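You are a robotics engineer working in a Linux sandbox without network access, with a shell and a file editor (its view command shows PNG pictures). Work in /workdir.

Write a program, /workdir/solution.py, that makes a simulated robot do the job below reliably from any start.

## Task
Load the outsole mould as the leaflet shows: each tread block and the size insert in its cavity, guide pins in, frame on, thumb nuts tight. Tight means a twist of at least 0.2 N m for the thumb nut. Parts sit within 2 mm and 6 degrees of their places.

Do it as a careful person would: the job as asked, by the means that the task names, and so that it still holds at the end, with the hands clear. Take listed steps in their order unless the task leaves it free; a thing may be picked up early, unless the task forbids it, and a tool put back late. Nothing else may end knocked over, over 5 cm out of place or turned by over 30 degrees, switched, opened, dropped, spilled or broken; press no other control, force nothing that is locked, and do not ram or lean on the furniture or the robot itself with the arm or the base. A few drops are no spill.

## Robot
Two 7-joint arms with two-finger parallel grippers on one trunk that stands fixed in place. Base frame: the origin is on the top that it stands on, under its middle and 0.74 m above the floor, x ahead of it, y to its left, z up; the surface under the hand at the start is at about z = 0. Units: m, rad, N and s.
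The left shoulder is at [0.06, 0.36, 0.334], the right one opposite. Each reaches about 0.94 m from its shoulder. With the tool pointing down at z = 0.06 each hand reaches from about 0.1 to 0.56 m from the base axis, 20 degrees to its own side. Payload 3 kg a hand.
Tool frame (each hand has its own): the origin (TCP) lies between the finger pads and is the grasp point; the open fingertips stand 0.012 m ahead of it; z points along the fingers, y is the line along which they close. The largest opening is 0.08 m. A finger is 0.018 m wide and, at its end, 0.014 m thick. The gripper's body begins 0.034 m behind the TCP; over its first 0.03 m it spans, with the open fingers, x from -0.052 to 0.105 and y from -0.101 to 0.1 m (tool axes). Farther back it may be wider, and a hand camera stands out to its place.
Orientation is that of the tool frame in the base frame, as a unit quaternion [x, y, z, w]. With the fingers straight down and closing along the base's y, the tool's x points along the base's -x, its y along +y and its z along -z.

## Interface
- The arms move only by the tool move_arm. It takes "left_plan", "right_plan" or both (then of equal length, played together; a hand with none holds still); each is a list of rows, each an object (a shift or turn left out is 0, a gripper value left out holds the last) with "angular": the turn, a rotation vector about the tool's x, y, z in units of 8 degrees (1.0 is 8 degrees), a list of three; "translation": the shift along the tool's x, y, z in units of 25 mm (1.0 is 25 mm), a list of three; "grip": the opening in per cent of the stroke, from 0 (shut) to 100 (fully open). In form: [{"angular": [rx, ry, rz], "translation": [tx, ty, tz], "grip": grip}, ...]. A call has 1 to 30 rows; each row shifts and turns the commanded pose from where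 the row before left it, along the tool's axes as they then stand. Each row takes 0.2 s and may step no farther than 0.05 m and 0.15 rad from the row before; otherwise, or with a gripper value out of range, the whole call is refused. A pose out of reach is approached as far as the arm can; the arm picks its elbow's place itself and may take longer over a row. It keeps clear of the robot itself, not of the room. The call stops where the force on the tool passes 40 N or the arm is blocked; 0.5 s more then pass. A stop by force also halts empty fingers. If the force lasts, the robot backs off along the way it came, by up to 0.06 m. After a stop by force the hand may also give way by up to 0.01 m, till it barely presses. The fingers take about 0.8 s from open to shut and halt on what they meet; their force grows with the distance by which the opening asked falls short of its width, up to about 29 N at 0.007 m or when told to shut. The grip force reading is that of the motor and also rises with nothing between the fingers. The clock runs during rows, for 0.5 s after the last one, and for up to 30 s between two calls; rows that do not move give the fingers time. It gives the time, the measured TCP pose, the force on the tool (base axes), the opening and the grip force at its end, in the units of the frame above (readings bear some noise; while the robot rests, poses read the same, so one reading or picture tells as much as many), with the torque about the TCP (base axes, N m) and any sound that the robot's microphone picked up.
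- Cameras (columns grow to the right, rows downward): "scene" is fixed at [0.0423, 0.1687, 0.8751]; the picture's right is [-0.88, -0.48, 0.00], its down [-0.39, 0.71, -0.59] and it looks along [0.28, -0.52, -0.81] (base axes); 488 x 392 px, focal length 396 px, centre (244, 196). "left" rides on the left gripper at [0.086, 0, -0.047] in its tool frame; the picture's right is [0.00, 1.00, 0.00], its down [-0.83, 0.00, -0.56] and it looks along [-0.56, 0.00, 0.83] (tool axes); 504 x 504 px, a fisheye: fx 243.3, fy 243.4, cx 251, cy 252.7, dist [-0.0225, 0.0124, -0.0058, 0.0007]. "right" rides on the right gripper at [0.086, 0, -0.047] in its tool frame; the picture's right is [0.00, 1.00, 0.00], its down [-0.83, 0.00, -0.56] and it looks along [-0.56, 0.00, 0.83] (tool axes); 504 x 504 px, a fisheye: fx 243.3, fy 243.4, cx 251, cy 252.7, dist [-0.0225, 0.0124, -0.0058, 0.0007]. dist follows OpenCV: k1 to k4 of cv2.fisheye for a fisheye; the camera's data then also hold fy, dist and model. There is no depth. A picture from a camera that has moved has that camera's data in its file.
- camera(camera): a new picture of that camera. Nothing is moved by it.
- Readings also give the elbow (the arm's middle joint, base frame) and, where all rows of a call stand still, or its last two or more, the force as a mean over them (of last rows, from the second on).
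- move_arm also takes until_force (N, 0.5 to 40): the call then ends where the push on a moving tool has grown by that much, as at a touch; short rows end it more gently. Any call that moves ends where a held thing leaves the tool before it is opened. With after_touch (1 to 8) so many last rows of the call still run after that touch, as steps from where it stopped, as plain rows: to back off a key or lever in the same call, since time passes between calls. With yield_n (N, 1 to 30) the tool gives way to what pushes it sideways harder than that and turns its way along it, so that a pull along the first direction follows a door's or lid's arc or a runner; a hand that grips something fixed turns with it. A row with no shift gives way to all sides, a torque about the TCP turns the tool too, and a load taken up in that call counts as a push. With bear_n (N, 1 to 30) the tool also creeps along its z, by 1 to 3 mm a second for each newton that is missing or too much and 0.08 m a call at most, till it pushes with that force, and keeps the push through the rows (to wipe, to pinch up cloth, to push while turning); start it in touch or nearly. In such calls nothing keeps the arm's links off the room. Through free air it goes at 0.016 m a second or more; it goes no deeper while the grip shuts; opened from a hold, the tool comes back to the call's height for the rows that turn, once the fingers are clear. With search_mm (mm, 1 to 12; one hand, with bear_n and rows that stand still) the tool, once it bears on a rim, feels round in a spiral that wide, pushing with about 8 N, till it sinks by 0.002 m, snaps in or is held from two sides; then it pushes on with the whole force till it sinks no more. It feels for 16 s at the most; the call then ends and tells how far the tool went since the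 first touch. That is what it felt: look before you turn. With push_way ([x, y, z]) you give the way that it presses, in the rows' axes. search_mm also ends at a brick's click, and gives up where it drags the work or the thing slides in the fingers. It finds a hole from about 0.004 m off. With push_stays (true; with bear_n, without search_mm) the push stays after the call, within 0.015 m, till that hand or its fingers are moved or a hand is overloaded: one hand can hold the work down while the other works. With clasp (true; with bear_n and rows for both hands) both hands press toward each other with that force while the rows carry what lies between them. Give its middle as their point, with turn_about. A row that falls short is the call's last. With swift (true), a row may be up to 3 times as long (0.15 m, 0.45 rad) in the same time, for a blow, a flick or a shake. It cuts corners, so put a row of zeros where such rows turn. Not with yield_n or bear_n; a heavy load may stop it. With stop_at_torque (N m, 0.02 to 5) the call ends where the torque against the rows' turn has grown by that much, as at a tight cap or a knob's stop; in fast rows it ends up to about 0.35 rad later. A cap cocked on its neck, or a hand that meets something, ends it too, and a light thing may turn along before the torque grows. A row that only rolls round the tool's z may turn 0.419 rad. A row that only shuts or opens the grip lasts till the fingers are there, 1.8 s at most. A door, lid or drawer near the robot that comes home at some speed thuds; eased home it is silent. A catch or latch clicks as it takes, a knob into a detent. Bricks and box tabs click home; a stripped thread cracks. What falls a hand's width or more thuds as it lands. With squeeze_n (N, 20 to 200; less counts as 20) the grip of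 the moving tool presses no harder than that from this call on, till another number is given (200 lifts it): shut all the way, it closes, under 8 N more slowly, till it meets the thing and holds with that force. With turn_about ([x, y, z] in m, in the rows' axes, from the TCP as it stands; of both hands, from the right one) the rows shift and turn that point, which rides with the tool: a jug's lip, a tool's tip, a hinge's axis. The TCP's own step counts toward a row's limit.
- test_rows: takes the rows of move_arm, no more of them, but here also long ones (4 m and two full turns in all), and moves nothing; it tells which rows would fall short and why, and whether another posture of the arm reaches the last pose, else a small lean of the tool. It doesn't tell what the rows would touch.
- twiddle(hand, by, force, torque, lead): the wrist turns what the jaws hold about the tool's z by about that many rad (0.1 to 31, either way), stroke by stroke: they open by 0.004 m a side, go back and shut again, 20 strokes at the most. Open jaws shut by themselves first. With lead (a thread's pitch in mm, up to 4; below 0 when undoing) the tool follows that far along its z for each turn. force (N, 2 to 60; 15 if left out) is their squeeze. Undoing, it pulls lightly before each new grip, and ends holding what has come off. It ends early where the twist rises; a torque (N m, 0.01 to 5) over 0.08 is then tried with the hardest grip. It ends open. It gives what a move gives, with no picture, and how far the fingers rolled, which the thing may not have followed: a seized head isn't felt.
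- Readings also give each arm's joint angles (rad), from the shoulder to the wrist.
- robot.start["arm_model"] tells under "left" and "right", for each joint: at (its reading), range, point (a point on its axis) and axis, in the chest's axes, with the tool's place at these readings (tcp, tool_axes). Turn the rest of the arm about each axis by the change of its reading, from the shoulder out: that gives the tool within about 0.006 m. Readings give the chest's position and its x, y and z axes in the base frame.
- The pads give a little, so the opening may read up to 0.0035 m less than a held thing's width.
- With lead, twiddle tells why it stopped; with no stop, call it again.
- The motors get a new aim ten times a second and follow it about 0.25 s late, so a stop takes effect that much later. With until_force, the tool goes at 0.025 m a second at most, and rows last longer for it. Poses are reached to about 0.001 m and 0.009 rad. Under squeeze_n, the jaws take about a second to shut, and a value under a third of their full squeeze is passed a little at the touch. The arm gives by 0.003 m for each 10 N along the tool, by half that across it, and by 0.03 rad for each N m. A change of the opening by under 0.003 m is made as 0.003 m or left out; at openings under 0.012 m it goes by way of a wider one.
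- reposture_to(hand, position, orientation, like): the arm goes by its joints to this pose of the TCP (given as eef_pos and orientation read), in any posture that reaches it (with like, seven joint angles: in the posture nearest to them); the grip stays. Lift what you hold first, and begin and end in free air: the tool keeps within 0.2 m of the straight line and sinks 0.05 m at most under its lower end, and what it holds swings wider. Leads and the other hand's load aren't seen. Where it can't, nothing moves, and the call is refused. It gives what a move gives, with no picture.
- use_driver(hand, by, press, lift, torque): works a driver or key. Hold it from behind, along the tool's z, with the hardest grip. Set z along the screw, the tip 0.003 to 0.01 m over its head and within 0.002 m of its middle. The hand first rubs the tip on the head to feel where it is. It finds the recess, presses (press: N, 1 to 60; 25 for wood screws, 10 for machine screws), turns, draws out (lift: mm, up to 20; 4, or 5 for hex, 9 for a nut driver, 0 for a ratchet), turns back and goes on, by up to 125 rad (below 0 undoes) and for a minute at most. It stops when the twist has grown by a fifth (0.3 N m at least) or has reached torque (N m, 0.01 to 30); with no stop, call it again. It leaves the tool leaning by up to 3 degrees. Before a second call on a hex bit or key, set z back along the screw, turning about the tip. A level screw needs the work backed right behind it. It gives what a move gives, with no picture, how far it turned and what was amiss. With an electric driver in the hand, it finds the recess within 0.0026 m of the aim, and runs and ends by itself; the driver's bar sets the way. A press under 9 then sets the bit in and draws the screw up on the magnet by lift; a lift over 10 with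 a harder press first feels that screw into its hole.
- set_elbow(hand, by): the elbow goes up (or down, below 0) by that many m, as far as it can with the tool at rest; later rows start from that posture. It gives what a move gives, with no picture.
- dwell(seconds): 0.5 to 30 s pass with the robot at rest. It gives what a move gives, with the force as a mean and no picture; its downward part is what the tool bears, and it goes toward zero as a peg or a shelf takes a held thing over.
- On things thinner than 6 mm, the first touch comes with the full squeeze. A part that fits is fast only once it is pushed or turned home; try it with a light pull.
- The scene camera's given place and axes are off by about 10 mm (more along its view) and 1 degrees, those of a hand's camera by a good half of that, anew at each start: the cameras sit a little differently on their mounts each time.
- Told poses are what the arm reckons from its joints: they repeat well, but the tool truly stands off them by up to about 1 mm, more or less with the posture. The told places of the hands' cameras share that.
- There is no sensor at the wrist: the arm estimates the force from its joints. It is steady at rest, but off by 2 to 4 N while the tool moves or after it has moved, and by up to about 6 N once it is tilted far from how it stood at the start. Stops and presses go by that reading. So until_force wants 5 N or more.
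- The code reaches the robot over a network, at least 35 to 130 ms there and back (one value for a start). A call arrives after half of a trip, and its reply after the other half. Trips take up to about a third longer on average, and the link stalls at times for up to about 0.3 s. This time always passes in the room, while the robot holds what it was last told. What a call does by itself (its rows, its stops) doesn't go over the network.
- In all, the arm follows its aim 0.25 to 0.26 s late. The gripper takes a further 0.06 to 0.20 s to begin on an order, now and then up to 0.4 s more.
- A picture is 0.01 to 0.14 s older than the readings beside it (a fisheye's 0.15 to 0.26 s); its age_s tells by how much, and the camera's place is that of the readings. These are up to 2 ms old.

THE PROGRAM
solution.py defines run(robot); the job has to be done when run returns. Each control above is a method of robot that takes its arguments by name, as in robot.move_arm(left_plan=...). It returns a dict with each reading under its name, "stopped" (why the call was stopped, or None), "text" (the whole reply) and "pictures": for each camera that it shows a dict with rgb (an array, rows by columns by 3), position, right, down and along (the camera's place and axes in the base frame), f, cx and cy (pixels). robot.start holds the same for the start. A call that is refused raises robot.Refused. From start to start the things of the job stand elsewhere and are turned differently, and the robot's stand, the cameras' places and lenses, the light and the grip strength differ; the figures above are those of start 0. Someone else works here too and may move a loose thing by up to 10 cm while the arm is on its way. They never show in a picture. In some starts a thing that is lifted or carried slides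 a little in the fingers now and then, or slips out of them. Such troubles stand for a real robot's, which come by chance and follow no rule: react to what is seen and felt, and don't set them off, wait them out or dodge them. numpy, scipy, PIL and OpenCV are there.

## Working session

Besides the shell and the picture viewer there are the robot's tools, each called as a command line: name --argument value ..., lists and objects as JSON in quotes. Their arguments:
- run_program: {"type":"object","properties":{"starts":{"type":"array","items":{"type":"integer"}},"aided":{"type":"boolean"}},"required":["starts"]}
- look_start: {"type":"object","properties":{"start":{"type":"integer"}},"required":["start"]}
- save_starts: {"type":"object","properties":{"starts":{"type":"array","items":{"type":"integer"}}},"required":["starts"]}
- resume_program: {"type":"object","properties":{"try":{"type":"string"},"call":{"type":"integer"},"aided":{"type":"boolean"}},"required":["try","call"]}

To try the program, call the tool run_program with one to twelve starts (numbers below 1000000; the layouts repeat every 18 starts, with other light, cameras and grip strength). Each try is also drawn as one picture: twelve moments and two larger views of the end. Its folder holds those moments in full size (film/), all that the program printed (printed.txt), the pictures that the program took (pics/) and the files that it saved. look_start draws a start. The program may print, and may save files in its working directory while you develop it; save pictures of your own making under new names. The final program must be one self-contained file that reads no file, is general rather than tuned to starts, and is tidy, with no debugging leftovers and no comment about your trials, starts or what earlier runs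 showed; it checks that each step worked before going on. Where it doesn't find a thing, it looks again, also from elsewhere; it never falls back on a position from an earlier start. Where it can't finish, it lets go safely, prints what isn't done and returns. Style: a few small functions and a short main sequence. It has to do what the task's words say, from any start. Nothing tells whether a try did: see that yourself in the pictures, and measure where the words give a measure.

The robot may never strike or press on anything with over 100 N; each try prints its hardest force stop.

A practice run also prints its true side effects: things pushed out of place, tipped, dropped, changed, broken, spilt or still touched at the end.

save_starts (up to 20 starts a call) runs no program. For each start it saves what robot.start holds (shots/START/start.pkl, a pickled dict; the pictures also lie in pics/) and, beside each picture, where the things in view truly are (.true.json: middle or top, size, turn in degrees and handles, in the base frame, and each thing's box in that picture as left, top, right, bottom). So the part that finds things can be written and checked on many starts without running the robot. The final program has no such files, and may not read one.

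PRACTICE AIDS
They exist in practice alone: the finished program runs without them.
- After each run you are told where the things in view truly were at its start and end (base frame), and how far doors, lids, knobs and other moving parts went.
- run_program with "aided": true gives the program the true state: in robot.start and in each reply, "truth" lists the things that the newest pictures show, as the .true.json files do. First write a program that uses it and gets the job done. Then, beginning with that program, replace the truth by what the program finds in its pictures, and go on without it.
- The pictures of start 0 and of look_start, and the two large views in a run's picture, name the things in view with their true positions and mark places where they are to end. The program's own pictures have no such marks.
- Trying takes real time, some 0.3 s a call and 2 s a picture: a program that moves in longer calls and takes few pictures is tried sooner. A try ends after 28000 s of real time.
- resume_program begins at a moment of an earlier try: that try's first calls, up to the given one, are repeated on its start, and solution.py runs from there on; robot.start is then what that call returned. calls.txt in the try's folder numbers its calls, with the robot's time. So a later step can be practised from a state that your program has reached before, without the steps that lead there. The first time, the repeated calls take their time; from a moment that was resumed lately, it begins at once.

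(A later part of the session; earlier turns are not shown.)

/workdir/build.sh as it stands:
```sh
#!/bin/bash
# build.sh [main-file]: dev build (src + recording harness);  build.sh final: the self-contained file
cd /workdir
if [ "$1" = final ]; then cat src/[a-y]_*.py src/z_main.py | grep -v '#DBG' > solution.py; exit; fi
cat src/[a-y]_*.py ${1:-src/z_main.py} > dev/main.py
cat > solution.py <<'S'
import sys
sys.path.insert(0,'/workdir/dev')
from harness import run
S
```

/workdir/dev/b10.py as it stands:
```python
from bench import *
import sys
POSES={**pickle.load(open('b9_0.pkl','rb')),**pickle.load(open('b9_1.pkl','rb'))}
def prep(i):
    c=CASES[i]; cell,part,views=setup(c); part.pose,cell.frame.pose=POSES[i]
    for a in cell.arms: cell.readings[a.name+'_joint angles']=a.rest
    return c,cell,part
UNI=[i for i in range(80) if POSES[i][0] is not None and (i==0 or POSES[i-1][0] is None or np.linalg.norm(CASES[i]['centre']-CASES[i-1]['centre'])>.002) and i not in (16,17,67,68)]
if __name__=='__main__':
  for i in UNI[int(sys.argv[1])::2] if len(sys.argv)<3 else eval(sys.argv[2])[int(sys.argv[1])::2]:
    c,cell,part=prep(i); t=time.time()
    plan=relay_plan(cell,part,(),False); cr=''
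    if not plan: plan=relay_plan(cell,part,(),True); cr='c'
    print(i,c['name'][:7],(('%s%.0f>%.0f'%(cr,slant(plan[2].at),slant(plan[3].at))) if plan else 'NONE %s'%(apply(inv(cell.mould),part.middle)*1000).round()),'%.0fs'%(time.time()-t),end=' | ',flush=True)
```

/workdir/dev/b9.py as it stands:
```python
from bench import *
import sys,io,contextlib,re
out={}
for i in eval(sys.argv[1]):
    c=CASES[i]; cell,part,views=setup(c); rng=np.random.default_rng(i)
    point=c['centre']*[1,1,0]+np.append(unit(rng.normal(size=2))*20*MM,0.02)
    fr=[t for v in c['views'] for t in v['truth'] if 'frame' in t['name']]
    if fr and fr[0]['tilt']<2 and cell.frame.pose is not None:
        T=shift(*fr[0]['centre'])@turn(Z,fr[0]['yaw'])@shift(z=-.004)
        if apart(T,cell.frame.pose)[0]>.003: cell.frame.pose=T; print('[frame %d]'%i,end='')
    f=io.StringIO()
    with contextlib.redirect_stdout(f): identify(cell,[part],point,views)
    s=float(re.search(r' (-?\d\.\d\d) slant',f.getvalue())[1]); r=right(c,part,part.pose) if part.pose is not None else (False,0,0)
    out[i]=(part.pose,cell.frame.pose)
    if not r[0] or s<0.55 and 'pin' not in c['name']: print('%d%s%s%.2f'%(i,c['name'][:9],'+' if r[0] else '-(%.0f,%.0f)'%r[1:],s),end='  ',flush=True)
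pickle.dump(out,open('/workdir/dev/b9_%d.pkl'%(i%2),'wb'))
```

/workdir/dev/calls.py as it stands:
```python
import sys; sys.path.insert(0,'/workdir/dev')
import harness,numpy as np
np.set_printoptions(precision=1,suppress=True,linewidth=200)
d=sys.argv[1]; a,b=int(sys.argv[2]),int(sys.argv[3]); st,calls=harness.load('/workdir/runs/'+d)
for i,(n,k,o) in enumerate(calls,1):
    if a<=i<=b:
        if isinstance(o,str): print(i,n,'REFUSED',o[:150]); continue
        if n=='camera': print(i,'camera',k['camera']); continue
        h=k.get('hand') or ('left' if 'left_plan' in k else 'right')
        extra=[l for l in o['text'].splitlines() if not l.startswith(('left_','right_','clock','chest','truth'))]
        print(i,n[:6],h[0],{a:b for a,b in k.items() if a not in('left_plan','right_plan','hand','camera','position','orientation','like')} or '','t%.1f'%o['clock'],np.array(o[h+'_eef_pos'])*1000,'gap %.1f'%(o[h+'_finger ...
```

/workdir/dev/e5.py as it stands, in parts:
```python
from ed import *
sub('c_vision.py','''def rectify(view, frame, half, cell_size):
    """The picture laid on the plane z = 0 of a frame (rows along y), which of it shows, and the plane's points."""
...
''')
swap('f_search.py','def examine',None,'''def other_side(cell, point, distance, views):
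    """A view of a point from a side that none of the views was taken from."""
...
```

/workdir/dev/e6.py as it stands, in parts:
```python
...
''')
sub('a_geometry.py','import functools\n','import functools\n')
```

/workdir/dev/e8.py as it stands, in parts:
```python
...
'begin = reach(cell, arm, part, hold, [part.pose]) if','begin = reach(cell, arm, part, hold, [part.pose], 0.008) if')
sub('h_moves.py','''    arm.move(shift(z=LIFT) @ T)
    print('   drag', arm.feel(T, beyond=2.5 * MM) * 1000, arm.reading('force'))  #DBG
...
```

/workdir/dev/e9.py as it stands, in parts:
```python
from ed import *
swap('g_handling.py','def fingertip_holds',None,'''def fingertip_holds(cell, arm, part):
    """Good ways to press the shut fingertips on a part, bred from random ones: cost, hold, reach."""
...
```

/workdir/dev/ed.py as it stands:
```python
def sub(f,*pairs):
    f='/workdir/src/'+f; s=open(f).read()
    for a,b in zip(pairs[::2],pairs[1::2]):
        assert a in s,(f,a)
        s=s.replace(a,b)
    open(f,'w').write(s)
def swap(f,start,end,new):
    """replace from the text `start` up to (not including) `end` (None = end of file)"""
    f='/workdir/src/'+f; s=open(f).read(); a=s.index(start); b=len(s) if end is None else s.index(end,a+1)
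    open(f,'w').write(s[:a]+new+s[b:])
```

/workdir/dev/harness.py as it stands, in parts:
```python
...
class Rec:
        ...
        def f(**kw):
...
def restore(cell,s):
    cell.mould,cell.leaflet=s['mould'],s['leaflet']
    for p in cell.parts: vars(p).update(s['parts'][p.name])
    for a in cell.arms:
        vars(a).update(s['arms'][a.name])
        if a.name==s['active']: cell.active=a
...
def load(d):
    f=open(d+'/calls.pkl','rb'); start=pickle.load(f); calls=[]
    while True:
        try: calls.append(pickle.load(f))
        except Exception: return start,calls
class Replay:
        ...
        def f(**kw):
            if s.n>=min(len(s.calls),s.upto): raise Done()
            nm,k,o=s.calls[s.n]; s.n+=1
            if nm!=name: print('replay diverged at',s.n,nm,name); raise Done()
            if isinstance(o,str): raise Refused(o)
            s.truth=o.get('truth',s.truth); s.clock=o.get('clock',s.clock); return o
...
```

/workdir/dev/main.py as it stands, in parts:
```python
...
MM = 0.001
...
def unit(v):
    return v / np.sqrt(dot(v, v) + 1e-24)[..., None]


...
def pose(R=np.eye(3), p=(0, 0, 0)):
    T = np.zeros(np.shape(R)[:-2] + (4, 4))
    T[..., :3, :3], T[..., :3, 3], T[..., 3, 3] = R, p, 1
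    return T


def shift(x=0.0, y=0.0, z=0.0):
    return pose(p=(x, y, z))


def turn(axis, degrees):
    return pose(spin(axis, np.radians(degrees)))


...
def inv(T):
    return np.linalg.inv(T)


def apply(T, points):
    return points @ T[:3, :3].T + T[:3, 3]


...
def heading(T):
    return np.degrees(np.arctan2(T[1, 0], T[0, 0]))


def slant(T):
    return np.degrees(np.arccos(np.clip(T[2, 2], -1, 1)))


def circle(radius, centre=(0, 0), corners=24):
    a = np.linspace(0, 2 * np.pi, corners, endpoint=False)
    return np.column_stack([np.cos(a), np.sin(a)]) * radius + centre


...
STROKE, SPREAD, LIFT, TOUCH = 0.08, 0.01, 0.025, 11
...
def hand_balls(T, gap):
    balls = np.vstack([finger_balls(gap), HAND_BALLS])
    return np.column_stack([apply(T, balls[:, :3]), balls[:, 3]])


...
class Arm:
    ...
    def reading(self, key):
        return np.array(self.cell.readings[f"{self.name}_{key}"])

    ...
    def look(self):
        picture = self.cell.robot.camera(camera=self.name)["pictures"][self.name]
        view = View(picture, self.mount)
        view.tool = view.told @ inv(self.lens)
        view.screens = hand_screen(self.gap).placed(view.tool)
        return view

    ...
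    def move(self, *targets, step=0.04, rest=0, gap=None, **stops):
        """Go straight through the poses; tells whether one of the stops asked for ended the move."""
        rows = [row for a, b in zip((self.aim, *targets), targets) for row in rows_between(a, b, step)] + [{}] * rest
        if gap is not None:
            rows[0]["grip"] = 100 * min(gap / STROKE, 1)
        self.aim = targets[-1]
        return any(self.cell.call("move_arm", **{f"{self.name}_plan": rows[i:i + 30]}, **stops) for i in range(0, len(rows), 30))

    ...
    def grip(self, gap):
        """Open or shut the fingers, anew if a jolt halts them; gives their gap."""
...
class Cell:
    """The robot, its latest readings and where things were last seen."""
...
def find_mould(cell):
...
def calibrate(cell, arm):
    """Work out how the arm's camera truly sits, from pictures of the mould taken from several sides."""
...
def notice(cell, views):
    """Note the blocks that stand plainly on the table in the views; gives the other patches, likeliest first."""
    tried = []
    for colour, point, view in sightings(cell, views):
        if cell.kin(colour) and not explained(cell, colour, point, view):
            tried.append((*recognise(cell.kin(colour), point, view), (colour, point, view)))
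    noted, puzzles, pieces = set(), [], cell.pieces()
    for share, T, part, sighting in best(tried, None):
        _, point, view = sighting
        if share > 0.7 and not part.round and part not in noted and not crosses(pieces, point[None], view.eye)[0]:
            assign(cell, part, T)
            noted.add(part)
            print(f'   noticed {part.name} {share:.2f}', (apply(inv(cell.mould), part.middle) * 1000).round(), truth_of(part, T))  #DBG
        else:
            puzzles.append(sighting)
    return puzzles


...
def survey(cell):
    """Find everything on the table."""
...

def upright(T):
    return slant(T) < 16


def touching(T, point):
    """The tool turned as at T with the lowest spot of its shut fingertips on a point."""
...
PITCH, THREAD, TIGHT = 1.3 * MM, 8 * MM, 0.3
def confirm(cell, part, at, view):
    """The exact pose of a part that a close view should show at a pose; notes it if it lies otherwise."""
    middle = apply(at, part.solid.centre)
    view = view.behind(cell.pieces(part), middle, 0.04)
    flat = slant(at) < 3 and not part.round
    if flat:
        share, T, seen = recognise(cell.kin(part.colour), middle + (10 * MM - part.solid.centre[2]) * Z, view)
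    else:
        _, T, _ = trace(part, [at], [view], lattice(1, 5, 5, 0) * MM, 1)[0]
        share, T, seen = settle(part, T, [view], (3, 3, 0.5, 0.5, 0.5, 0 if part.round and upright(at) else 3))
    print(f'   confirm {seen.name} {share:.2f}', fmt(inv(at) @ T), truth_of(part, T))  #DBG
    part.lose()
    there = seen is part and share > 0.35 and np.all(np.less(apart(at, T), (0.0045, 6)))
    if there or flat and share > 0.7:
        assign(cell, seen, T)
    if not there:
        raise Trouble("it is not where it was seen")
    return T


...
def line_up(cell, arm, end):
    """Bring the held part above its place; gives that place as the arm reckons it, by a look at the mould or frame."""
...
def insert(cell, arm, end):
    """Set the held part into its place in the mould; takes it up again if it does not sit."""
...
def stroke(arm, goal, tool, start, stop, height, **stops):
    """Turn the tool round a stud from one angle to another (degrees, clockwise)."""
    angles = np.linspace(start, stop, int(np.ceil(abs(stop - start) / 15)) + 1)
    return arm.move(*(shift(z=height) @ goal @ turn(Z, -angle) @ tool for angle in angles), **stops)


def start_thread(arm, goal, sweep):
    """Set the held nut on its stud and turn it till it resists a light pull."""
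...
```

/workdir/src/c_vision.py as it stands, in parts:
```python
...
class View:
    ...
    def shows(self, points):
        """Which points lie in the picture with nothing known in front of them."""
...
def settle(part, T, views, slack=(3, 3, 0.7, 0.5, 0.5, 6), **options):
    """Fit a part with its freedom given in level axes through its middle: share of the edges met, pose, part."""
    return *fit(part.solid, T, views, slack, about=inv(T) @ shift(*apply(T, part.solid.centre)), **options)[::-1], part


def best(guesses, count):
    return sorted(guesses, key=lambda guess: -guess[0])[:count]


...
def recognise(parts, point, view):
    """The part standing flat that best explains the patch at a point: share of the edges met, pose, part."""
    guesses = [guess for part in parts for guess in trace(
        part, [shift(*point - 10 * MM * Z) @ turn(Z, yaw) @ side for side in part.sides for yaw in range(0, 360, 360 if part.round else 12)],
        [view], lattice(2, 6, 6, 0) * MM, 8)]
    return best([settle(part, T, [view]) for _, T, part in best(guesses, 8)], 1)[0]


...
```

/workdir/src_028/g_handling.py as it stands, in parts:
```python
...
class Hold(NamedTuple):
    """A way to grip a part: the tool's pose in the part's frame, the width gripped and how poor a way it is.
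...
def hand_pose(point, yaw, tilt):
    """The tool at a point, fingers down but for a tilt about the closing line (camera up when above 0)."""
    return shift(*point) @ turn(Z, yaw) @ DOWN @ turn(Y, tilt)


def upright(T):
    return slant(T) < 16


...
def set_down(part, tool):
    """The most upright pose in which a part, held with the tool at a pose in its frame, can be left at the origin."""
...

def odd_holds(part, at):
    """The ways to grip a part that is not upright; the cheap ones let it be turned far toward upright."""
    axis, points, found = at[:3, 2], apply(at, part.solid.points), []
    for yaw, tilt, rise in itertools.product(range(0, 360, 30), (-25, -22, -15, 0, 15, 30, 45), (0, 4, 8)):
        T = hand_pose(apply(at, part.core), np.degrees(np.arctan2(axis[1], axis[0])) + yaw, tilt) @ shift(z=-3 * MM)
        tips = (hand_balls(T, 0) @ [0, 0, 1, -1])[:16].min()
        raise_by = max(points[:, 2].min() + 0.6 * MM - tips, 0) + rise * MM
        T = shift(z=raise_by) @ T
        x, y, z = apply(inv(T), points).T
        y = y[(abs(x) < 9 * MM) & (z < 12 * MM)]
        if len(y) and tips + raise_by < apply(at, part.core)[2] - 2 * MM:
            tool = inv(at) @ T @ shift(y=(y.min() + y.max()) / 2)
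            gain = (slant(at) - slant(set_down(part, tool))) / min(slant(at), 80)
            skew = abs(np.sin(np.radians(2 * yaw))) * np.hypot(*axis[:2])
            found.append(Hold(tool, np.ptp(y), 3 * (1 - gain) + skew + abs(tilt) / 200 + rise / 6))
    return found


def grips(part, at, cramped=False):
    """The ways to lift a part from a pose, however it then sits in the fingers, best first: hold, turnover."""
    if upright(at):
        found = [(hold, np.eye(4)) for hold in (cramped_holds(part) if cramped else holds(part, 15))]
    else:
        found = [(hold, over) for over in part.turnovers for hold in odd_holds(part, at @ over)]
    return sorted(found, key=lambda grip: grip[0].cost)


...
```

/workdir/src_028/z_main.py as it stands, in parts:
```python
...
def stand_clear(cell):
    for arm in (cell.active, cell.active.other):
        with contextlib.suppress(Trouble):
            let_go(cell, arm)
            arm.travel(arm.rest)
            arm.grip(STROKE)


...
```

```bash
cd /workdir/dev && python - <<'E'
from ed import *
swap('g_handling.py','def odd_holds(','def grips(','''def odd_holds(part, at, cramped):
    """The ways to grip a part that is not upright; the cheap ones let it be turned far toward upright."""
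    axis, core, points, found = at[:3, 2], apply(at, part.core), apply(at, part.solid.points), []
    highest = points[:, 2].max() - 5 * MM if cramped else core[2] - 2 * MM
    for yaw, tilt, rise, aside in itertools.product(range(0, 360, 10 if cramped else 30), (-25, -22, -15, 0, 15, 30, 45),
                                                    *(((0, 4, 8, 13, 19), (0, 8, -8)) if cramped else ((0, 4, 8), (0,)))):
        T = hand_pose(core, np.degrees(np.arctan2(axis[1], axis[0])) + yaw, tilt) @ shift(aside * MM, 0, -3 * MM)
        tips = (hand_balls(T, 0) @ [0, 0, 1, -1])[:16].min()
        raise_by = max(points[:, 2].min() + 0.6 * MM - tips, 0) + rise * MM
        T = shift(z=raise_by) @ T
        x, y, z = apply(inv(T), points).T
        between = (abs(x) < 9 * MM) & (z < 12 * MM)
        if between.any() and tips + raise_by < highest and np.ptp(y[between]) < STROKE - SPREAD:
            x, y, z = x[between], y[between], z[between]
            tool = inv(at) @ T @ shift(y=(y.min() + y.max()) / 2)
            gain = (slant(at) - slant(set_down(part, tool))) / min(slant(at), 80)
            skew = abs(np.sin(np.radians(2 * yaw))) * np.hypot(*axis[:2])
            cost = 3 * (1 - gain) + skew + abs(tilt) / 200 + rise / 6
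            found.append(Hold(tool, np.ptp(y), cost / (1 + 2 * cramped) + abs(aside) / 8 + cramped * squint(x, y, z) / (2 * MM)))
    return found


def squint(x, y, z):
    """How far the spots at which two pads would touch some points (in the tool's axes) are from facing each other."""
    one, other = (np.column_stack([x, z])[abs(y - side) < 1 * MM] for side in (y.min(), y.max()))
    return np.linalg.norm(one[:, None] - other, axis=-1).min()


''')
sub('g_handling.py','odd_holds(part, at @ over)]','odd_holds(part, at @ over, cramped)]')
E
cd .. && ./build.sh && cd dev; export OMP_NUM_THREADS=1; L="[2,7,59,21,47,65,23,74,40,1]"; (timeout 575 python b10.py 0 $L > /tmp/p1 2>&1 &); timeout 575 python b10.py 1 $L > /tmp/p2 2>&1 ; sleep 20; cat /tmp/p1; echo; cat /tmp/p2
```

```text
2 far thu c87>55 6s | 59 far thu c92>17 4s | 47 near br c90>35 5s | 23 toe blo c90>90 3s | 40 size in c174>89 5s | 
7 far thu c89>16 9s | 21 near br c136>61 5s | 65 toe blo c92>62 6s | 74 near ba c158>100 3s | 1 heel gu c90>0 6s | 
```

```bash
cd /workdir/dev && cat > b11.py <<'E'
from ba import *
import harness,glob,os,sys
for d in sorted(glob.glob('/workdir/runs/0[12][0689]_*'))[int(sys.argv[1])::2]:
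    run=os.path.basename(d)
    if run<'019' or not os.path.exists(d+'/states.pkl'): continue
    st,calls=harness.load(d); states=pickle.load(open(d+'/states.pkl','rb')); s0=states[min(states)]
    r=harness.Replay.__new__(harness.Replay); r.start,r.calls,r.n,r.upto,r.truth,r.clock=st,calls,0,10**9,None,0; main.REC=r
    cell=Cell(r); harness.restore(cell,s0); part=cell.fillings[0]; sides=part.sides; out=[]
    for i,(n,k,o) in enumerate(calls[:130],1):
        if isinstance(o,str): continue
        if n!='camera': cell.readings.update(o); continue
        arm=cell.arms[k['camera']=='right']; r.n=i-1
        for t in o.get('truth') or []:
            if isinstance(t,dict) and 'insert' in t['name'] and t['centre'][2]<.01 and t['tilt'] in (0,180):
                v=arm.look(); c=np.array(t['centre']); ray=c-v.eye
                if np.linalg.norm(ray)<.36 and unit(ray)@v.pose[:3,2]>.75 and v.shows(c[None])[0] and len(out)<6 and i>20:
                    sh=[]
                    for s in sides: part.sides=[s]; sh.append(recognise([part],c+.002*Z,v)[0])
                    out.append('%s%.0f:%.2f/%.2f%s'%('F' if t['tilt'] else '',np.linalg.norm(ray)*100,*sh,'!!' if (sh[1]>sh[0])!=(t['tilt']>0) else ''))
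    print(run,' '.join(out),flush=True)
E
export OMP_NUM_THREADS=1; (timeout 575 python b11.py 0 > /tmp/p1 2>&1 &); timeout 575 python b11.py 1 > /tmp/p2 2>&1 ; sleep 10; cat /tmp/p1 /tmp/p2
```

```text
019_start1 29:0.83/0.76 33:0.79/0.70 15:0.87/0.65 11:0.83/0.62 15:0.82/0.61
019_start12 28:0.80/0.70 29:0.86/0.74 32:0.87/0.77 30:0.93/0.73 16:0.74/0.68
019_start5 31:0.90/0.76 31:0.94/0.81 24:0.92/0.83 24:0.90/0.83 24:0.91/0.81 16:0.83/0.71
019_start8 32:0.91/0.71 33:0.96/0.78 17:0.87/0.67
020_start15 28:0.89/0.77 31:0.93/0.77 30:0.94/0.77 16:0.84/0.70
020_start4 27:0.88/0.77 15:0.71/0.62
020_start8 31:0.91/0.72 33:0.95/0.76 29:0.90/0.72 17:0.87/0.67
026_start12 29:0.90/0.76 32:0.89/0.78 30:0.93/0.72 16:0.74/0.69
026_start3 26:0.78/0.71 16:0.81/0.68 12:0.88/0.60 11:0.69/0.59 15:0.80/0.67 15:0.77/0.68
026_start6 30:0.91/0.78 23:0.69/0.63 29:0.91/0.74 29:0.79/0.71 29:0.64/0.61 15:0.84/0.70
028_start25 27:0.88/0.72 28:0.55/0.56!! 16:0.76/0.57 16:0.87/0.66 16:0.75/0.67 16:0.83/0.69
028_start31 28:0.74/0.75!! 23:0.81/0.65 17:0.84/0.69 16:0.88/0.72 17:0.84/0.68 F16:0.54/0.74
028_start35 32:0.94/0.79 30:0.95/0.73 17:0.72/0.65 26:0.82/0.68 18:0.79/0.69 16:0.57/0.58!!
019_start0 34:0.93/0.77 30:0.87/0.68 16:0.89/0.63
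019_start11 28:0.88/0.71 16:0.83/0.69 26:0.94/0.72
019_start2 31:0.89/0.71 30:0.93/0.78 15:0.86/0.68 16:0.74/0.67
019_start6 23:0.73/0.65 28:0.89/0.73 29:0.82/0.69 15:0.78/0.71
020_start11 28:0.77/0.72 25:0.89/0.69 25:0.88/0.81 24:0.88/0.74 21:0.90/0.71 16:0.90/0.67
020_start3 26:0.71/0.68 18:0.89/0.68 16:0.80/0.61 15:0.80/0.68 24:0.73/0.72 15:0.82/0.69
020_start6 30:0.91/0.79 23:0.71/0.61 29:0.91/0.77 29:0.78/0.65 29:0.91/0.74 15:0.82/0.70
026_start11 28:0.89/0.72 16:0.81/0.63
026_start15 28:0.92/0.77 31:0.92/0.72 30:0.96/0.77 16:0.82/0.70
026_start5 31:0.95/0.80 14:0.73/0.66 24:0.91/0.82 20:0.90/0.72 16:0.81/0.68
028_start20 30:0.86/0.71 29:0.95/0.74 16:0.89/0.67 26:0.90/0.75 15:0.78/0.66 15:0.71/0.61
028_start27 28:0.83/0.74 20:0.89/0.70 17:0.75/0.68 15:0.90/0.68 17:0.86/0.68
028_start34 29:0.85/0.64 15:0.83/0.72
```

```bash
cd /workdir/dev && python - <<'E'
from ed import *
sub('g_handling.py','''def upright(T):
    return slant(T) < 16


''','')
sub('a_geometry.py','''def circle(''','''def upright(T):
    return slant(T) < 16


def circle(''')
sub('c_vision.py','''    return best([settle(part, T, [view]) for _, T, part in best(guesses, 8)], 1)[0]
''','''    return max((settle(part, T, [view]) for _, T, part in best(guesses, 8)), key=lambda f: f[0] + 0.05 * upright(f[1]))
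''')
sub('f_search.py','if share > 0.7 and not part.round and part not in noted and not crosses','if share > 0.7 and upright(T) and not (part.round or part in noted) and not crosses')
sub('h_moves.py','if there or flat and share > 0.7:','if there or flat and upright(T) and share > 0.7:')
E
cd .. && ./build.sh && python -m pyflakes dev/main.py 2>&1 | grep -v REC | head; cat dev/fake.py | head -40
```

```text
python3.13: No module named pyflakes
import pickle,numpy as np,main
from scipy.spatial.transform import Rotation
class Fake:
    class Refused(Exception): pass
    def __init__(s,n): s.start=pickle.load(open(f'/workdir/shots/{n}/start.pkl','rb')); s.log=[]
    def reposture_to(s,hand,position,orientation,like):
        s.log.append((hand,np.round(like,2))); return {'stopped':None,hand+'_eef_pos':position,hand+'_orientation':orientation,hand+'_joint angles':like}
    def camera(s,camera): return s.start
    def move_arm(s,**k): return {'stopped':None}
```

run_program --starts '[52,53]' --aided true

```text
start 52: the program ran to its end; ended at 1084 s after 591 calls; force stops 1, the hardest at 40 N; side effects: none; picture: runs/029_start52/film.png
truly, at the start (base frame, m): orange tread block middle [0.118, -0.076, 0.01], turned -71.0 degrees; black tread block middle [0.308, -0.413, 0.01], turned 68.0 degrees; grey tread block middle [0.048, -0.141, 0.01], turned -81.0 degrees; grey tread block middle [0.295, -0.34, 0.01], turned 150.0 degrees; black tread block middle [0.211, 0.177, 0.01], turned -152.0 degrees; black tread block middle [0.368, 0.172, 0.01], turned -171.0 degrees; orange tread block middle [0.296, 0.205, 0.01], turned -23.0 degrees; grey tread block middle [0.36, -0.262, 0.01], turned -70.0 degrees; black tread block middle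 [0.009, 0.11, 0.01], turned 85.0 degrees; black tread block middle [0.431, 0.298, 0.01], turned -154.0 degrees; orange tread block middle [0.204, -0.346, 0.01], turned 134.0 degrees; brass size insert middle [0.526, 0.304, 0.008], turned 122.0 degrees; blue mould frame middle [0.418, -0.05, 0.016], turned -90.0 degrees; guide pin middle [0.468, 0.242, 0.027], turned 90.0 degrees; guide pin middle [0.468, -0.342, 0.027], turned 90.0 degrees; thumb nut middle [0.339, -0.078, 0.013], turned -90.0 degrees
truly, at the end (base frame, m): orange tread block middle [0.251, -0.164, 0.024], turned -90.0 degrees; black tread block middle [0.225, -0.134, 0.024], turned -90.0 degrees; grey tread block middle [0.267, -0.132, 0.024], turned -90.0 degrees; grey tread block middle [0.224, -0.098, 0.024], turned -90.0 degrees; black tread block middle [0.267, -0.099, 0.024], turned -90.0 degrees; black tread block middle [0.224, -0.06, 0.024], turned -90.0 degrees; orange tread block middle [0.264, -0.061, 0.024], turned -91.0 degrees; grey tread block middle [0.229, 0.02, 0.024], turned -90.0 degrees; black tread block middle [0.261, 0.019, 0.024], turned -90.0 degrees; black tread block middle [0.227, 0.057, 0.024], turned -90.0 degrees; orange tread block middle [0.26, 0.058, 0.024], turned -89.0 degrees; brass size insert middle [0.242, -0.02, 0.022], turned -90.0 degrees; blue mould frame middle [0.244, -0.05, 0.024], turned -90.0 degrees; guide pin middle [0.296, 0.08, 0.026], turned -134.0 degrees; thumb nut middle [0.189, -0.005, 0.037], turned -140.0 degrees; thumb nut middle [0.301, -0.045, 0.037], turned 174.0 degrees
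end call 587 t 1076
Not done: nothing
 real 1530 s, in calls 1428 s

start 53: the program ran to its end; ended at 1478 s after 792 calls; force stops 1, the hardest at 40 N; side effects: none; picture: runs/029_start53/film.png
truly, at the start (base frame, m): orange tread block middle [0.07, -0.6, 0.01], turned 161.0 degrees; black tread block middle [0.246, -0.569, 0.01], turned -42.0 degrees; grey tread block middle [0.37, -0.586, 0.01], turned 36.0 degrees; grey tread block middle [0.297, -0.701, 0.01], turned -159.0 degrees; black tread block middle [0.1, -0.098, 0.01], turned -48.0 degrees; black tread block middle [0.303, -0.136, 0.01], turned -115.0 degrees; orange tread block middle [0.216, -0.046, 0.01], turned 105.0 degrees; grey tread block middle [0.069, -0.519, 0.01], turned 15.0 degrees; black tread block middle [0.554, -0.076, 0.01], turned 135.0 degrees; black tread block middle [0.625, -0.021, 0.01], turned -74.0 degrees; orange tread block middle [0.366, -0.659, 0.01], turned -117.0 degrees; brass size insert middle [0.321, -0.06, 0.008], turned -27.0 degrees; blue mould frame middle [0.418, -0.35, 0.016], turned -90.0 degrees; guide pin middle [0.468, -0.058, 0.027], turned 90.0 degrees; guide pin middle [0.468, -0.642, 0.027], turned 90.0 degrees; thumb nut middle [0.392, -0.157, 0.009], turned 59.0 degrees
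truly, at the end (base frame, m): orange tread block middle [0.25, -0.463, 0.024], turned -90.0 degrees; black tread block middle [0.225, -0.434, 0.024], turned -90.0 degrees; grey tread block middle [0.268, -0.432, 0.024], turned -90.0 degrees; grey tread block middle [0.224, -0.398, 0.024], turned -89.0 degrees; black tread block middle [0.268, -0.398, 0.024], turned -90.0 degrees; black tread block middle [0.224, -0.36, 0.024], turned -90.0 degrees; orange tread block middle [0.263, -0.361, 0.024], turned -90.0 degrees; grey tread block middle [0.229, -0.279, 0.024], turned -90.0 degrees; black tread block middle [0.261, -0.281, 0.024], turned -90.0 degrees; black tread block middle [0.227, -0.243, 0.024], turned -90.0 degrees; orange tread block middle [0.261, -0.242, 0.024], turned -90.0 degrees; brass size insert middle [0.242, -0.32, 0.022], turned -90.0 degrees; blue mould frame middle [0.246, -0.351, 0.024], turned -90.0 degrees; guide pin middle [0.296, -0.22, 0.026], turned -50.0 degrees; guide pin middle [0.195, -0.485, 0.026], turned 130.0 degrees; thumb nut middle [0.189, -0.305, 0.037], turned 149.0 degrees
end call 787 t 1470
Not done: near thumb nut
 real 2072 s, in calls 2015 s
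```

```bash
cd /workdir && python dev/drops.py 029 | cut -c1-250 | grep -v ": D$"; grep -v "stroke\|  height\|  mould\|  down\|  grip" runs/029_start53/log.txt | tail -42 | cut -c1-190; grep examined runs/029*/log.txt | cut -c1-190
```

```text
== 029_start52
size insert       57: D1>0
far heel block    75: R D
far breast block  106: R (miss) D
near ball block   232: D (moved) D (moved) D
frame             363:
far thumb nut     386: D2>0
near thumb nut    453: R88>6 D SLIP(475) (it slipped out of the left hand) R180>98 R54>0 D
end               587:
== 029_start53
size insert       46: D (moved) D (moved) D1>0
far heel block    81: R D
near heel block   133: R D
near breast block 167: R D (the left arm falls short) D
far ball block    244: R D
near ball block   293: R D
frame             428:
far thumb nut     454: D1>0
near thumb nut    546: D (it does not come tight on the frame) FAILED
end               787:
   confirm near waist block 0.88 [-1.2 -0.9 -0.3 | 0.0 -0.0 -0.1] TRUE [-0.5 -0.5  0.2] yaw 1 tilt 0
near ball block call 293 t 510
   relay near ball block right tilt 0 0 slant 0 0 width 16 0.3 0.9 1.2 
   confirm near ball block 0.81 [-1.1 -0.0 -0.3 | -0.0 -0.0 -0.4] TRUE [-0.6 -0.7  0.3] yaw 0 tilt 0
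   REFUSED 305 reposture_to it found no way there; nothing moved
near ball block call 310 t 542
   direct near ball block right tilt 38 38 slant 0 0 width 16 1.8 0.9 1.3 
   confirm near ball block 0.83 [-0.8 -0.2 -0.2 | 0.0 0.0 -0.2] TRUE [-0.2 -1.6  0.2] yaw 0 tilt 0
far front block call 327 t 566
   direct far front block right tilt 28 28 slant 0 0 width 10 1.1 0.5 1.5 
   confirm far front block 0.74 [-0.7 0.8 0.0 | 0.0 -0.0 -0.4] TRUE [ 0.2 -0.5 -0. ] yaw 0 tilt 0
near front block call 346 t 596
   direct near front block right tilt 38 38 slant 0 0 width 10 1.5 0.3 1.5 
   confirm near front block 0.90 [0.8 0.7 -0.1 | -0.0 0.0 -0.3] TRUE [-0.5  0.1  0.1] yaw 1 tilt 0
   REFUSED 357 reposture_to it found no way there; nothing moved
toe block call 367 t 627
   direct toe block right tilt 28 28 slant 0 0 width 16 1.4 0.5 1.3 
   confirm toe block 0.88 [-0.3 0.4 -0.0 | -0.0 -0.0 0.2] TRUE [-0.3  0.3  0. ] yaw -0 tilt 0
   REFUSED 378 reposture_to it found no way there; nothing moved
heel guide pin call 388 t 664
   direct heel guide pin left tilt 0 0 slant 0 0 width 10 0.0 0.4 0.4 
   confirm heel guide pin 0.73 [-1.6 0.8 -0.0 | -0.0 -0.0 -0.0] TRUE [-0.7 -0.3  0.5] yaw 120 tilt 0
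toe guide pin call 408 t 700
   direct toe guide pin right tilt 28 28 slant 0 0 width 10 1.1 0.3 1.2 
   confirm toe guide pin 0.77 [-0.7 2.4 0.0 | -0.0 -0.0 0.0] TRUE [-0.9 -0.4  0.5] yaw 160 tilt 0
frame call 428 t 734
   frame plan 1.9342098558669754 [(-90, 0), (-90, 28)]
   frame 0.84 [-0.5 1.3 -0.2 | 0.2 -0.1 -0.1]
   frame 0.93 [-1.1 1.3 0.3 | -0.0 0.2 -0.1]
   gaps [0.0266, 0.0274] [array([-0.6, -2.3, -0.2]), array([-0.9,  3.1,  3.1])]
far thumb nut call 454 t 783
   direct far thumb nut right tilt 27 28 slant 1 0 width 26 1.1 0.3 1.3 150
   confirm far thumb nut 0.76 [1.0 -0.1 -0.1 | -0.0 -0.0 0.0] TRUE none
   pull 0.3 [  6.    4.6 -23. ] TRUE none
near thumb nut call 546 t 1027
   direct near thumb nut left tilt 22 22 slant 0 0 width 26 0.9 0.4 1.9 60
   confirm near thumb nut 0.73 [0.6 -0.8 -0.0 | 0.0 0.0 0.0] TRUE [-0.1 -0.8 -0. ] yaw -61 tilt 0
   pull 0.0 [  0.    0.2 -16.3] TRUE [-1.1  0.9  6.6] yaw -128 tilt 0
near thumb nut: it does not come tight on the frame
Stopped: the near thumb nut could not be loaded.
end call 787 t 1470
Not done: near thumb nut
runs/029_start52/log.txt:   examined size insert 0.82 slant 1 [-354.2  281.     7.7] 3 TRUE [-0.4  0.   0.3] yaw -0 tilt 0 call 42
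runs/029_start52/log.txt:   examined far thumb nut 0.76 slant 2 [ 17.8 186.6   8.9] 3 TRUE [0.  0.1 0.1] yaw 148 tilt 0 call 51
runs/029_start52/log.txt:   examined near thumb nut 0.70 slant 88 [27.7 94.1 12.4] 3 TRUE [-0.5  0.   0.6] yaw -114 tilt 90 call 57
runs/029_start52/log.txt:   examined near ball block 0.72 slant 0 [289.8  49.6   9.6] 3 TRUE [0.  0.  0.4] yaw -0 tilt 0 call 247
runs/029_start52/log.txt:   examined near thumb nut 0.78 slant 180 [-51.3 163.1   9.1] 3 TRUE [-0.6 -0.  -0.1] yaw -138 tilt 180 call 483
runs/029_start52/log.txt:   examined near thumb nut 0.72 slant 54 [ -8.5 126.2  10.7] 3 TRUE [-0.6 -0.3  0.3] yaw -163 tilt 54 call 506
runs/029_start53/log.txt:   examined far thumb nut 0.79 slant 1 [217.2 153.9   8.7] 3 TRUE none call 39
runs/029_start53/log.txt:   examined near thumb nut 0.72 slant 0 [-193.6  145.5    8.7] 3 TRUE [0.3 0.2 0.3] yaw 59 tilt 0 call 46
runs/029_start53/log.txt:   examined size insert 0.86 slant 1 [-290.2   74.9    7.9] 3 TRUE [-0.6  0.2  0.1] yaw 0 tilt 0 call 62
```

```bash
cd /workdir && sed -n '/near thumb nut call 546/,$p' runs/029_start53/log.txt | cut -c1-150; sed -n '/far thumb nut call 454/,/near thumb nut call/p' runs/029_start53/log.txt | tail -7 | cut -c1-150
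```

```text
near thumb nut call 546 t 1027
   direct near thumb nut left tilt 22 22 slant 0 0 width 26 0.9 0.4 1.9 60
   confirm near thumb nut 0.73 [0.6 -0.8 -0.0 | 0.0 0.0 0.0] TRUE [-0.1 -0.8 -0. ] yaw -61 tilt 0
   grip 24.5 of 26.2 [-0.3 0.1 -0.6 | -0.1 -0.1 -0.1]
   mould 0.89 [1.0 0.7 0.5 | 0.1 -0.1 0.1]
   down [0.0 -0.5 7.1 | 0.0 -0.2 -0.0] [ 1.  -0.5  0.6] TRUE [-1.1  0.9  7.6] yaw -69 tilt 0
   pull 0.0 [  0.    0.2 -16.3] TRUE [-1.1  0.9  6.6] yaw -128 tilt 0
   stroke 60 +60 0 24.5 [ 2.5  0.5 -1.3] [ 0.02 -0.17  0.09] [1.2 -0.9 0.0 | 0.0 -0.1 -0.3]
   stroke 120 +60 0 24.5 [-2.1  0.7 -0.4] [-0.13 -0.25  0.13] [1.0 -1.0 -0.1 | -0.1 0.0 -0.4]
   stroke 179 +60 0 24.5 [ 0.7  0.8 -1.2] [-0.19  0.1   0.03] [0.7 -1.0 -0.0 | -0.0 0.0 0.1]
   stroke 239 +60 0 24.5 [ 3.6 -3.1 -2.2] [-0.08  0.19  0.08] [1.4 -0.9 -0.7 | -0.1 -0.1 -0.1]
   stroke 299 +60 0 24.5 [ 1.3 -4.  -0.8] [ 0.14 -0.09  0.01] [2.3 -0.9 -0.6 | 0.1 0.0 -0.0]
   stroke 359 +60 0 24.5 [ 2.3 -1.4 -0.6] [-0.2  -0.06  0.05] [2.1 -1.1 -0.3 | 0.0 -0.3 -0.4]
   stroke 419 +60 0 24.5 [ 1.8 -4.5 -3. ] [ 0.07 -0.1  -0.05] [2.9 -0.9 -0.7 | 0.3 -0.1 -0.2]
   stroke 479 +60 0 24.5 [ 0.3 -8.4 -3. ] [0.07 0.07 0.01] [2.6 -1.1 -0.4 | -0.2 -0.1 -0.3]
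   stroke 538 +60 1 24.5 [ 0.3 -0.9 -1. ] [ 0.05 -0.17  0.24] [0.0 0.0 0.0 | 0.0 0.0 0.0]
   stroke 598 +60 0 24.5 [ 0.1  1.8 -0.3] [-0.08  0.22  0.01] [-0.1 -1.0 -0.1 | -0.1 -0.3 -0.5]
   stroke 658 +60 0 24.5 [-0.8  3.2  0.1] [-0.04 -0.11  0.02] [-0.7 -0.9 0.6 | 0.1 0.0 -0.0]
   stroke 718 +60 0 24.5 [-1.4  1.  -0.4] [-0.2  -0.36 -0.1 ] [0.8 -0.9 -0.1 | 0.1 -0.2 -0.3]
   stroke 778 +60 0 24.5 [-0.4  2.3 -1.9] [-0.02  0.16 -0.01] [0.5 -0.7 -0.1 | 0.3 -0.1 -0.2]
   stroke 838 +60 0 24.5 [ 0.1  1.7 -1.3] [ 0.07  0.09 -0.17] [0.2 -0.9 -0.5 | 0.0 -0.2 -0.3]
   stroke 897 +60 0 24.5 [-0.3  2.5 -0.4] [0.1  0.15 0.06] [0.9 -1.1 -0.3 | 0.1 -0.1 -0.4]
   stroke 957 +60 0 24.5 [-3.7 -1.4 -2. ] [ 0.22 -0.19 -0.09] [0.8 -1.0 -0.1 | -0.1 -0.1 -0.5]
   stroke 1016 +60 0 24.5 [ 0.3 -0.2 -0.9] [-0.04 -0.17  0.13] [1.8 -1.2 -0.6 | -0.1 -0.1 -0.5]
   stroke 1076 +55 1 24.5 [ 0.8  0.1 -0.7] [-0.08  0.    0.12] [0.0 0.0 0.0 | -0.0 -0.0 -0.0]
   stroke 1131 +60 0 24.5 [-4.2  3.7  1. ] [-0.15 -0.07  0.  ] [-1.5 -0.8 0.5 | 0.1 0.0 -0.3]
   stroke 1190 +60 0 24.5 [ 1.7  0.2 -1.6] [ 0.05  0.17 -0.07] [0.5 -1.0 0.1 | -0.1 -0.1 -0.2]
   stroke 1250 +60 0 24.5 [ 0.3 -0.8 -1.9] [ 0.05 -0.1   0.08] [0.9 -1.1 -0.1 | -0.1 0.0 -0.2]
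   stroke 1310 +60 0 24.5 [ 0.1  1.6 -1.9] [-0.14 -0.01  0.01] [0.8 -1.2 0.1 | 0.0 -0.2 -0.2]
   stroke 1370 +60 0 24.5 [ 0.2 -0.1 -0.9] [-0.04 -0.02  0.19] [1.1 -1.0 -0.2 | 0.1 0.0 -0.3]
   stroke 1429 +60 0 24.5 [-0.8  0.2 -2.3] [-0.04 -0.15 -0.09] [0.8 -1.0 -0.6 | 0.1 0.0 -0.4]
   stroke 1489 +60 0 24.5 [-2.4  0.4 -0.2] [-0.15 -0.48  0.  ] [0.9 -1.0 -0.8 | 0.1 -0.1 -0.3]
   stroke 1549 +60 1 24.5 [-0.5  2.4 -1.1] [-0.12 -0.21  0.21] [0.0 -0.0 0.0 | -0.0 -0.0 0.0]
   stroke 1609 +60 0 24.5 [-0.4  2.6 -1.8] [-0.06 -0.03  0.05] [0.6 -1.1 -0.3 | -0.1 -0.2 -0.5]
   stroke 1668 +60 0 24.5 [-2.4  2.9 -2.3] [-0.08  0.    0.07] [-0.1 -1.0 0.1 | 0.1 -0.1 -0.0]
   stroke 1728 +60 0 24.9 [ 2.1 -0.1 -1. ] [0.04 0.14 0.03] [0.9 -1.0 -0.4 | -0.0 0.0 -0.0]
   stroke 1788 +60 0 24.5 [-3.7  2.9  0.6] [-0.2  -0.22  0.12] [0.3 -1.0 0.1 | -0.0 -0.1 -0.5]
   stroke 1848 +60 0 24.5 [-0.3  1.6 -1.7] [-0.19  0.03  0.07] [1.1 -1.0 -0.7 | 0.0 -0.1 -0.3]
   stroke 1907 +60 0 24.5 [ 0.7  1.7 -2. ] [-0.01  0.21  0.02] [1.6 -1.0 -0.5 | -0.1 0.1 -0.5]
   stroke 1967 +60 0 24.5 [-1.3 -0.8 -1.9] [ 0.   -0.16 -0.21] [1.3 -1.1 -0.6 | -0.1 -0.1 -0.5]
   stroke 2026 +60 0 24.5 [ 0.6 -1.9 -1.9] [0.26 0.01 0.  ] [1.1 -1.0 -0.9 | -0.0 0.1 -0.5]
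   stroke 2086 +59 0 24.5 [-3.6 -2.5 -0.4] [ 0.16 -0.09 -0.07] [0.7 -0.8 -0.5 | -0.2 -0.2 -0.6]
   stroke 2145 +59 0 24.5 [-2.  -1.2 -2.5] [-0.04  0.22  0.04] [0.5 -1.0 -0.5 | -0.2 -0.2 -0.6]
   stroke 2205 +59 0 24.5 [-4.9 -0.7  0.6] [-0.04 -0.31  0.09] [0.9 -1.0 -1.1 | -0.1 0.0 -0.7]
   stroke 2264 +59 0 24.5 [-3.7 -1.8 -1.2] [ 0.22 -0.18  0.02] [0.4 -1.1 -0.2 | -0.3 -0.1 -0.6]
   stroke 2323 +59 0 24.5 [-3.9 -2.  -1.5] [-0.09  0.09  0.12] [0.8 -0.9 -0.2 | -0.2 -0.2 -0.7]
   stroke 2383 +31 1 24.5 [-0.8 -0.5 -1. ] [ 0.   -0.28  0.07] [0.0 0.0 0.0 | -0.0 -0.0 -0.0]
   stroke 2413 +60 0 26.0 [-1.2  0.8 -0.7] [ 0.05  0.04 -0.07] [-1.2 -0.9 0.3 | 0.1 -0.3 -0.4]
   stroke 2473 +60 0 24.5 [-7.1  0.3 -2. ] [ 0.2  -0.18 -0.03] [-1.2 -1.0 0.8 | 0.3 -0.2 -0.2]
   stroke 2533 +60 0 24.5 [-2.4  4.7 -0.6] [-0.2  -0.18  0.16] [-0.2 -0.9 -0.3 | 0.3 -0.1 -0.2]
   stroke 2593 +60 0 24.5 [-2.  -0.7 -1.3] [ 0.1  -0.29  0.06] [0.5 -0.8 -0.3 | 0.0 0.0 -0.4]
   stroke 2653 +60 1 24.5 [ 0.1  0.4 -0.5] [ 0.1  -0.16  0.12] [0.0 -0.0 -0.0 | -0.0 0.0 0.0]
   stroke 2713 +60 0 24.5 [ 0.5 -0.8 -0.9] [ 0.04 -0.05  0.14] [-0.0 -1.0 -0.4 | 0.1 -0.1 -0.3]
   stroke 2772 +51 1 24.5 [ 1.6  0.5 -0.5] [0.11 0.17 0.08] [0.0 -0.0 0.0 | 0.0 -0.0 0.0]
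   stroke 2823 +60 0 25.3 [ 1.   2.6 -2.3] [ 0.16  0.04 -0.13] [0.7 -0.8 -0.3 | 0.2 -0.2 -0.2]
   stroke 2883 +60 0 25.5 [ 1.3  2.  -3. ] [-0.11  0.05  0.14] [1.0 -1.1 -0.4 | 0.0 -0.2 -0.3]
   stroke 2943 +60 0 25.5 [ 0.1  1.8 -1.1] [-0.1  -0.21 -0.22] [0.9 -1.0 -0.2 | 0.2 -0.2 -0.2]
   stroke 3003 +60 0 25.5 [-0.9 -0.2 -3.3] [-0.08 -0.12 -0.14] [1.1 -1.0 -0.1 | 0.2 -0.2 -0.2]
   stroke 3063 +60 0 25.3 [4.3 2.9 1.2] [-0.06 -0.09  0.03] [3.1 -1.0 -2.7 | -0.3 0.0 -0.3]
   stroke 3122 +24 1 24.7 [ 0.8  2.1 -1.9] [-0.17 -0.12  0.19] [0.0 0.0 0.0 | -0.0 0.0 -0.0]
   stroke 3146 +61 0 25.3 [5.1 2.1 1.1] [ 0.01 -0.12 -0.17] [1.9 -1.0 -2.6 | 0.2 -0.2 0.5]
   stroke 3207 +40 1 26.2 [ 0.2 -1.9 -1.3] [-0.25 -0.16 -0.09] [0.0 0.0 0.0 | 0.0 0.0 0.0]
near thumb nut: it does not come tight on the frame
Stopped: the near thumb nut could not be loaded.
end call 787 t 1470
Not done: near thumb nut
   stroke 1862 +150 0 25.5 [-5.9  0.6  0.2] [0.01 0.05 0.13] [0.1 -1.1 0.9 | 0.4 -0.3 -0.2]
   stroke 2012 +149 0 24.5 [-9.   9.   1.1] [-0.17 -0.09  0.11] [1.6 -0.7 1.7 | 0.6 0.3 -0.5]
   stroke 2161 +150 0 24.5 [-8.8  5.2  0.2] [-0.12 -0.11  0.26] [0.9 -0.7 2.0 | 0.6 0.2 0.0]
   stroke 2311 +102 1 24.5 [-2.4  0.2 -0.4] [ 0.04  0.07 -0.09] [-0.0 -0.0 0.0 | -0.0 0.0 0.0]
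   stroke 2412 +15 2 24.7 [2.2 1.6 1.3] [-0.08  0.19  0.07] [0.0 0.0 0.0 | 0.0 -0.0 -0.0]
   height 0.7 tilt 28 [0.7 0.5 2. ] TRUE none
near thumb nut call 546 t 1027
```

```bash
cd /workdir/dev && cat > nut_tail.py <<'E'
def nut_truth(cell, arm, goal):
    arm.look(); t=[t for t in REC.truth if isinstance(t,dict) and 'nut' in t['name'] and np.linalg.norm(np.array(t['centre'][:2])-goal[:2,3])<.01]
    return (t[0]['yaw'], t[0]['centre'][2]) if t else None
def screw_on(cell, arm, end):
    part, hold, _ = arm.load
    goal = line_up(cell, arm, end)
    sweep=end.sweep//45*45
    start_thread(arm, goal, sweep)
    part.pose, part.stuck = end.at, True
    angle, turned = sweep, 0
    now=lambda: (30 - heading(inv(goal) @ arm.tool @ inv(hold.tool))) % 360 - 30
    while turned<2750:
        turned += angle
        height = max(THREAD - 1.5 * MM - PITCH * turned / 360, 0)
        arm.grip(hold.width + SPREAD)
        stroke(arm, goal, hold.tool, angle, 0, height)
        arm.grip(0); g0=arm.gap
        if turned>1950:
            a=nut_truth(cell,arm,goal)
        s=stroke(arm, goal, hold.tool, 0, sweep, height, stop_at_torque=TIGHT); angle=now()
        if turned>1950:
            b=nut_truth(cell,arm,goal); print(f'   stroke {turned:.0f} +{angle:.0f}', s, round(g0*1000,1), round(arm.gap * 1000, 1), arm.reading('grasp_force'), a, b, arm.reading('ft_torque'))
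            if s and a and b and abs((a[0]-b[0]+180)%360-180)<6: break
    for rep in range(2):
      for sign in (1,):
        R=[]
        for closed in (0,1):
            arm.grip(hold.width + SPREAD); stroke(arm, goal, hold.tool, angle, 0, 0)
            if closed: arm.grip(0)
            r=[]
            for a in range(0,48,4):
                arm.move(goal @ turn(Z,-a-4) @ hold.tool, rest=1); r.append((arm.reading('ft_torque')[2],arm.gap*1000))
            angle=48; R.append(np.array(r))
        print('   open ',R[0][:,0],'\n   shut ',R[1][:,0],'\n   diff ',R[1][:,0]-R[0][:,0],'\n   gap  ',R[1][:,1],nut_truth(cell,arm,goal))
    for tq,step in ((0.3,4),(0.3,15),(0.4,4),(0.5,4),(0.22,4)):
      for closed in (0,1):
        arm.grip(hold.width + SPREAD); stroke(arm, goal, hold.tool, angle, 0, 0)
        if closed: arm.grip(0)
        s=arm.move(*(goal @ turn(Z, -a) @ hold.tool for a in np.arange(step,46,step)), rest=2, stop_at_torque=tq); angle=now()
        print('   test',tq,step,closed,s,round(angle),round(arm.gap*1000,1),arm.reading('ft_torque'),nut_truth(cell,arm,goal) if closed else '')
    arm.grip(hold.width + SPREAD); stroke(arm, goal, hold.tool, angle, 0, 0)
    part.done=True
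def run(robot):
    cell = Cell(robot)
    find_mould(cell)
    for arm in cell.arms[::-1]:
        calibrate(cell, arm)
    survey(cell)
    load(cell, cell.frame)
    load(cell, cell.nuts[1])
    stand_clear(cell)
E
cat ../src/z_main.py nut_tail.py > m_nut3.py; cd ..; ./build.sh dev/m_nut3.py; grep -n "stopped\|twist\|torque" <(python dev/calls.py 029_start53 780 787 300) | cut -c1-300 | head -4; python - <<'E'
import sys; sys.path.insert(0,'/workdir/dev')
import harness,glob
for d in sorted(glob.glob('/workdir/runs/02[069]_*')):
    st,calls=harness.load(d); f=[o[k] for n,_,o in calls if isinstance(o,dict) for k in ('left_grasp_force','right_grasp_force') if k in o]
    print(d[-11:],max(f),end='; ')
E
```

```text
2:781 move_a l {'stop_at_torque': 0.3} t1458.8 [ 195.4 -304.9   51.6] gap 25.3 F [5.1 2.1 1.1] T [0.01, -0.12, -0.17] left joints allow a turn about the tool's z of: [0.349, -1.047] stops so far: 1, the hardest at 40 N
6:785 move_a l {'stop_at_torque': 0.3} t1466.6 [ 192.8 -303.5   50.7] gap 26.2 F [ 0.2 -1.9 -1.3] T [-0.25, -0.16, -0.09] left joints allow a turn about the tool's z of: [0.698, -0.698] stops so far: 1, the hardest at 40 N stopped in row 7 (left hand): the torque grew by the amount asked; the comman
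020_start11 43.6; 020_start15 37.7; /020_start3 22.5; /020_start4 38.3; /020_start6 37.4; /020_start8 35.9; 026_start11 43.8; 026_start12 20.7; 026_start15 37.7; /026_start3 22.8; /026_start5 43.7; /026_start6 37.9; 029_start52 32.8; 029_start53 24.9; 
```

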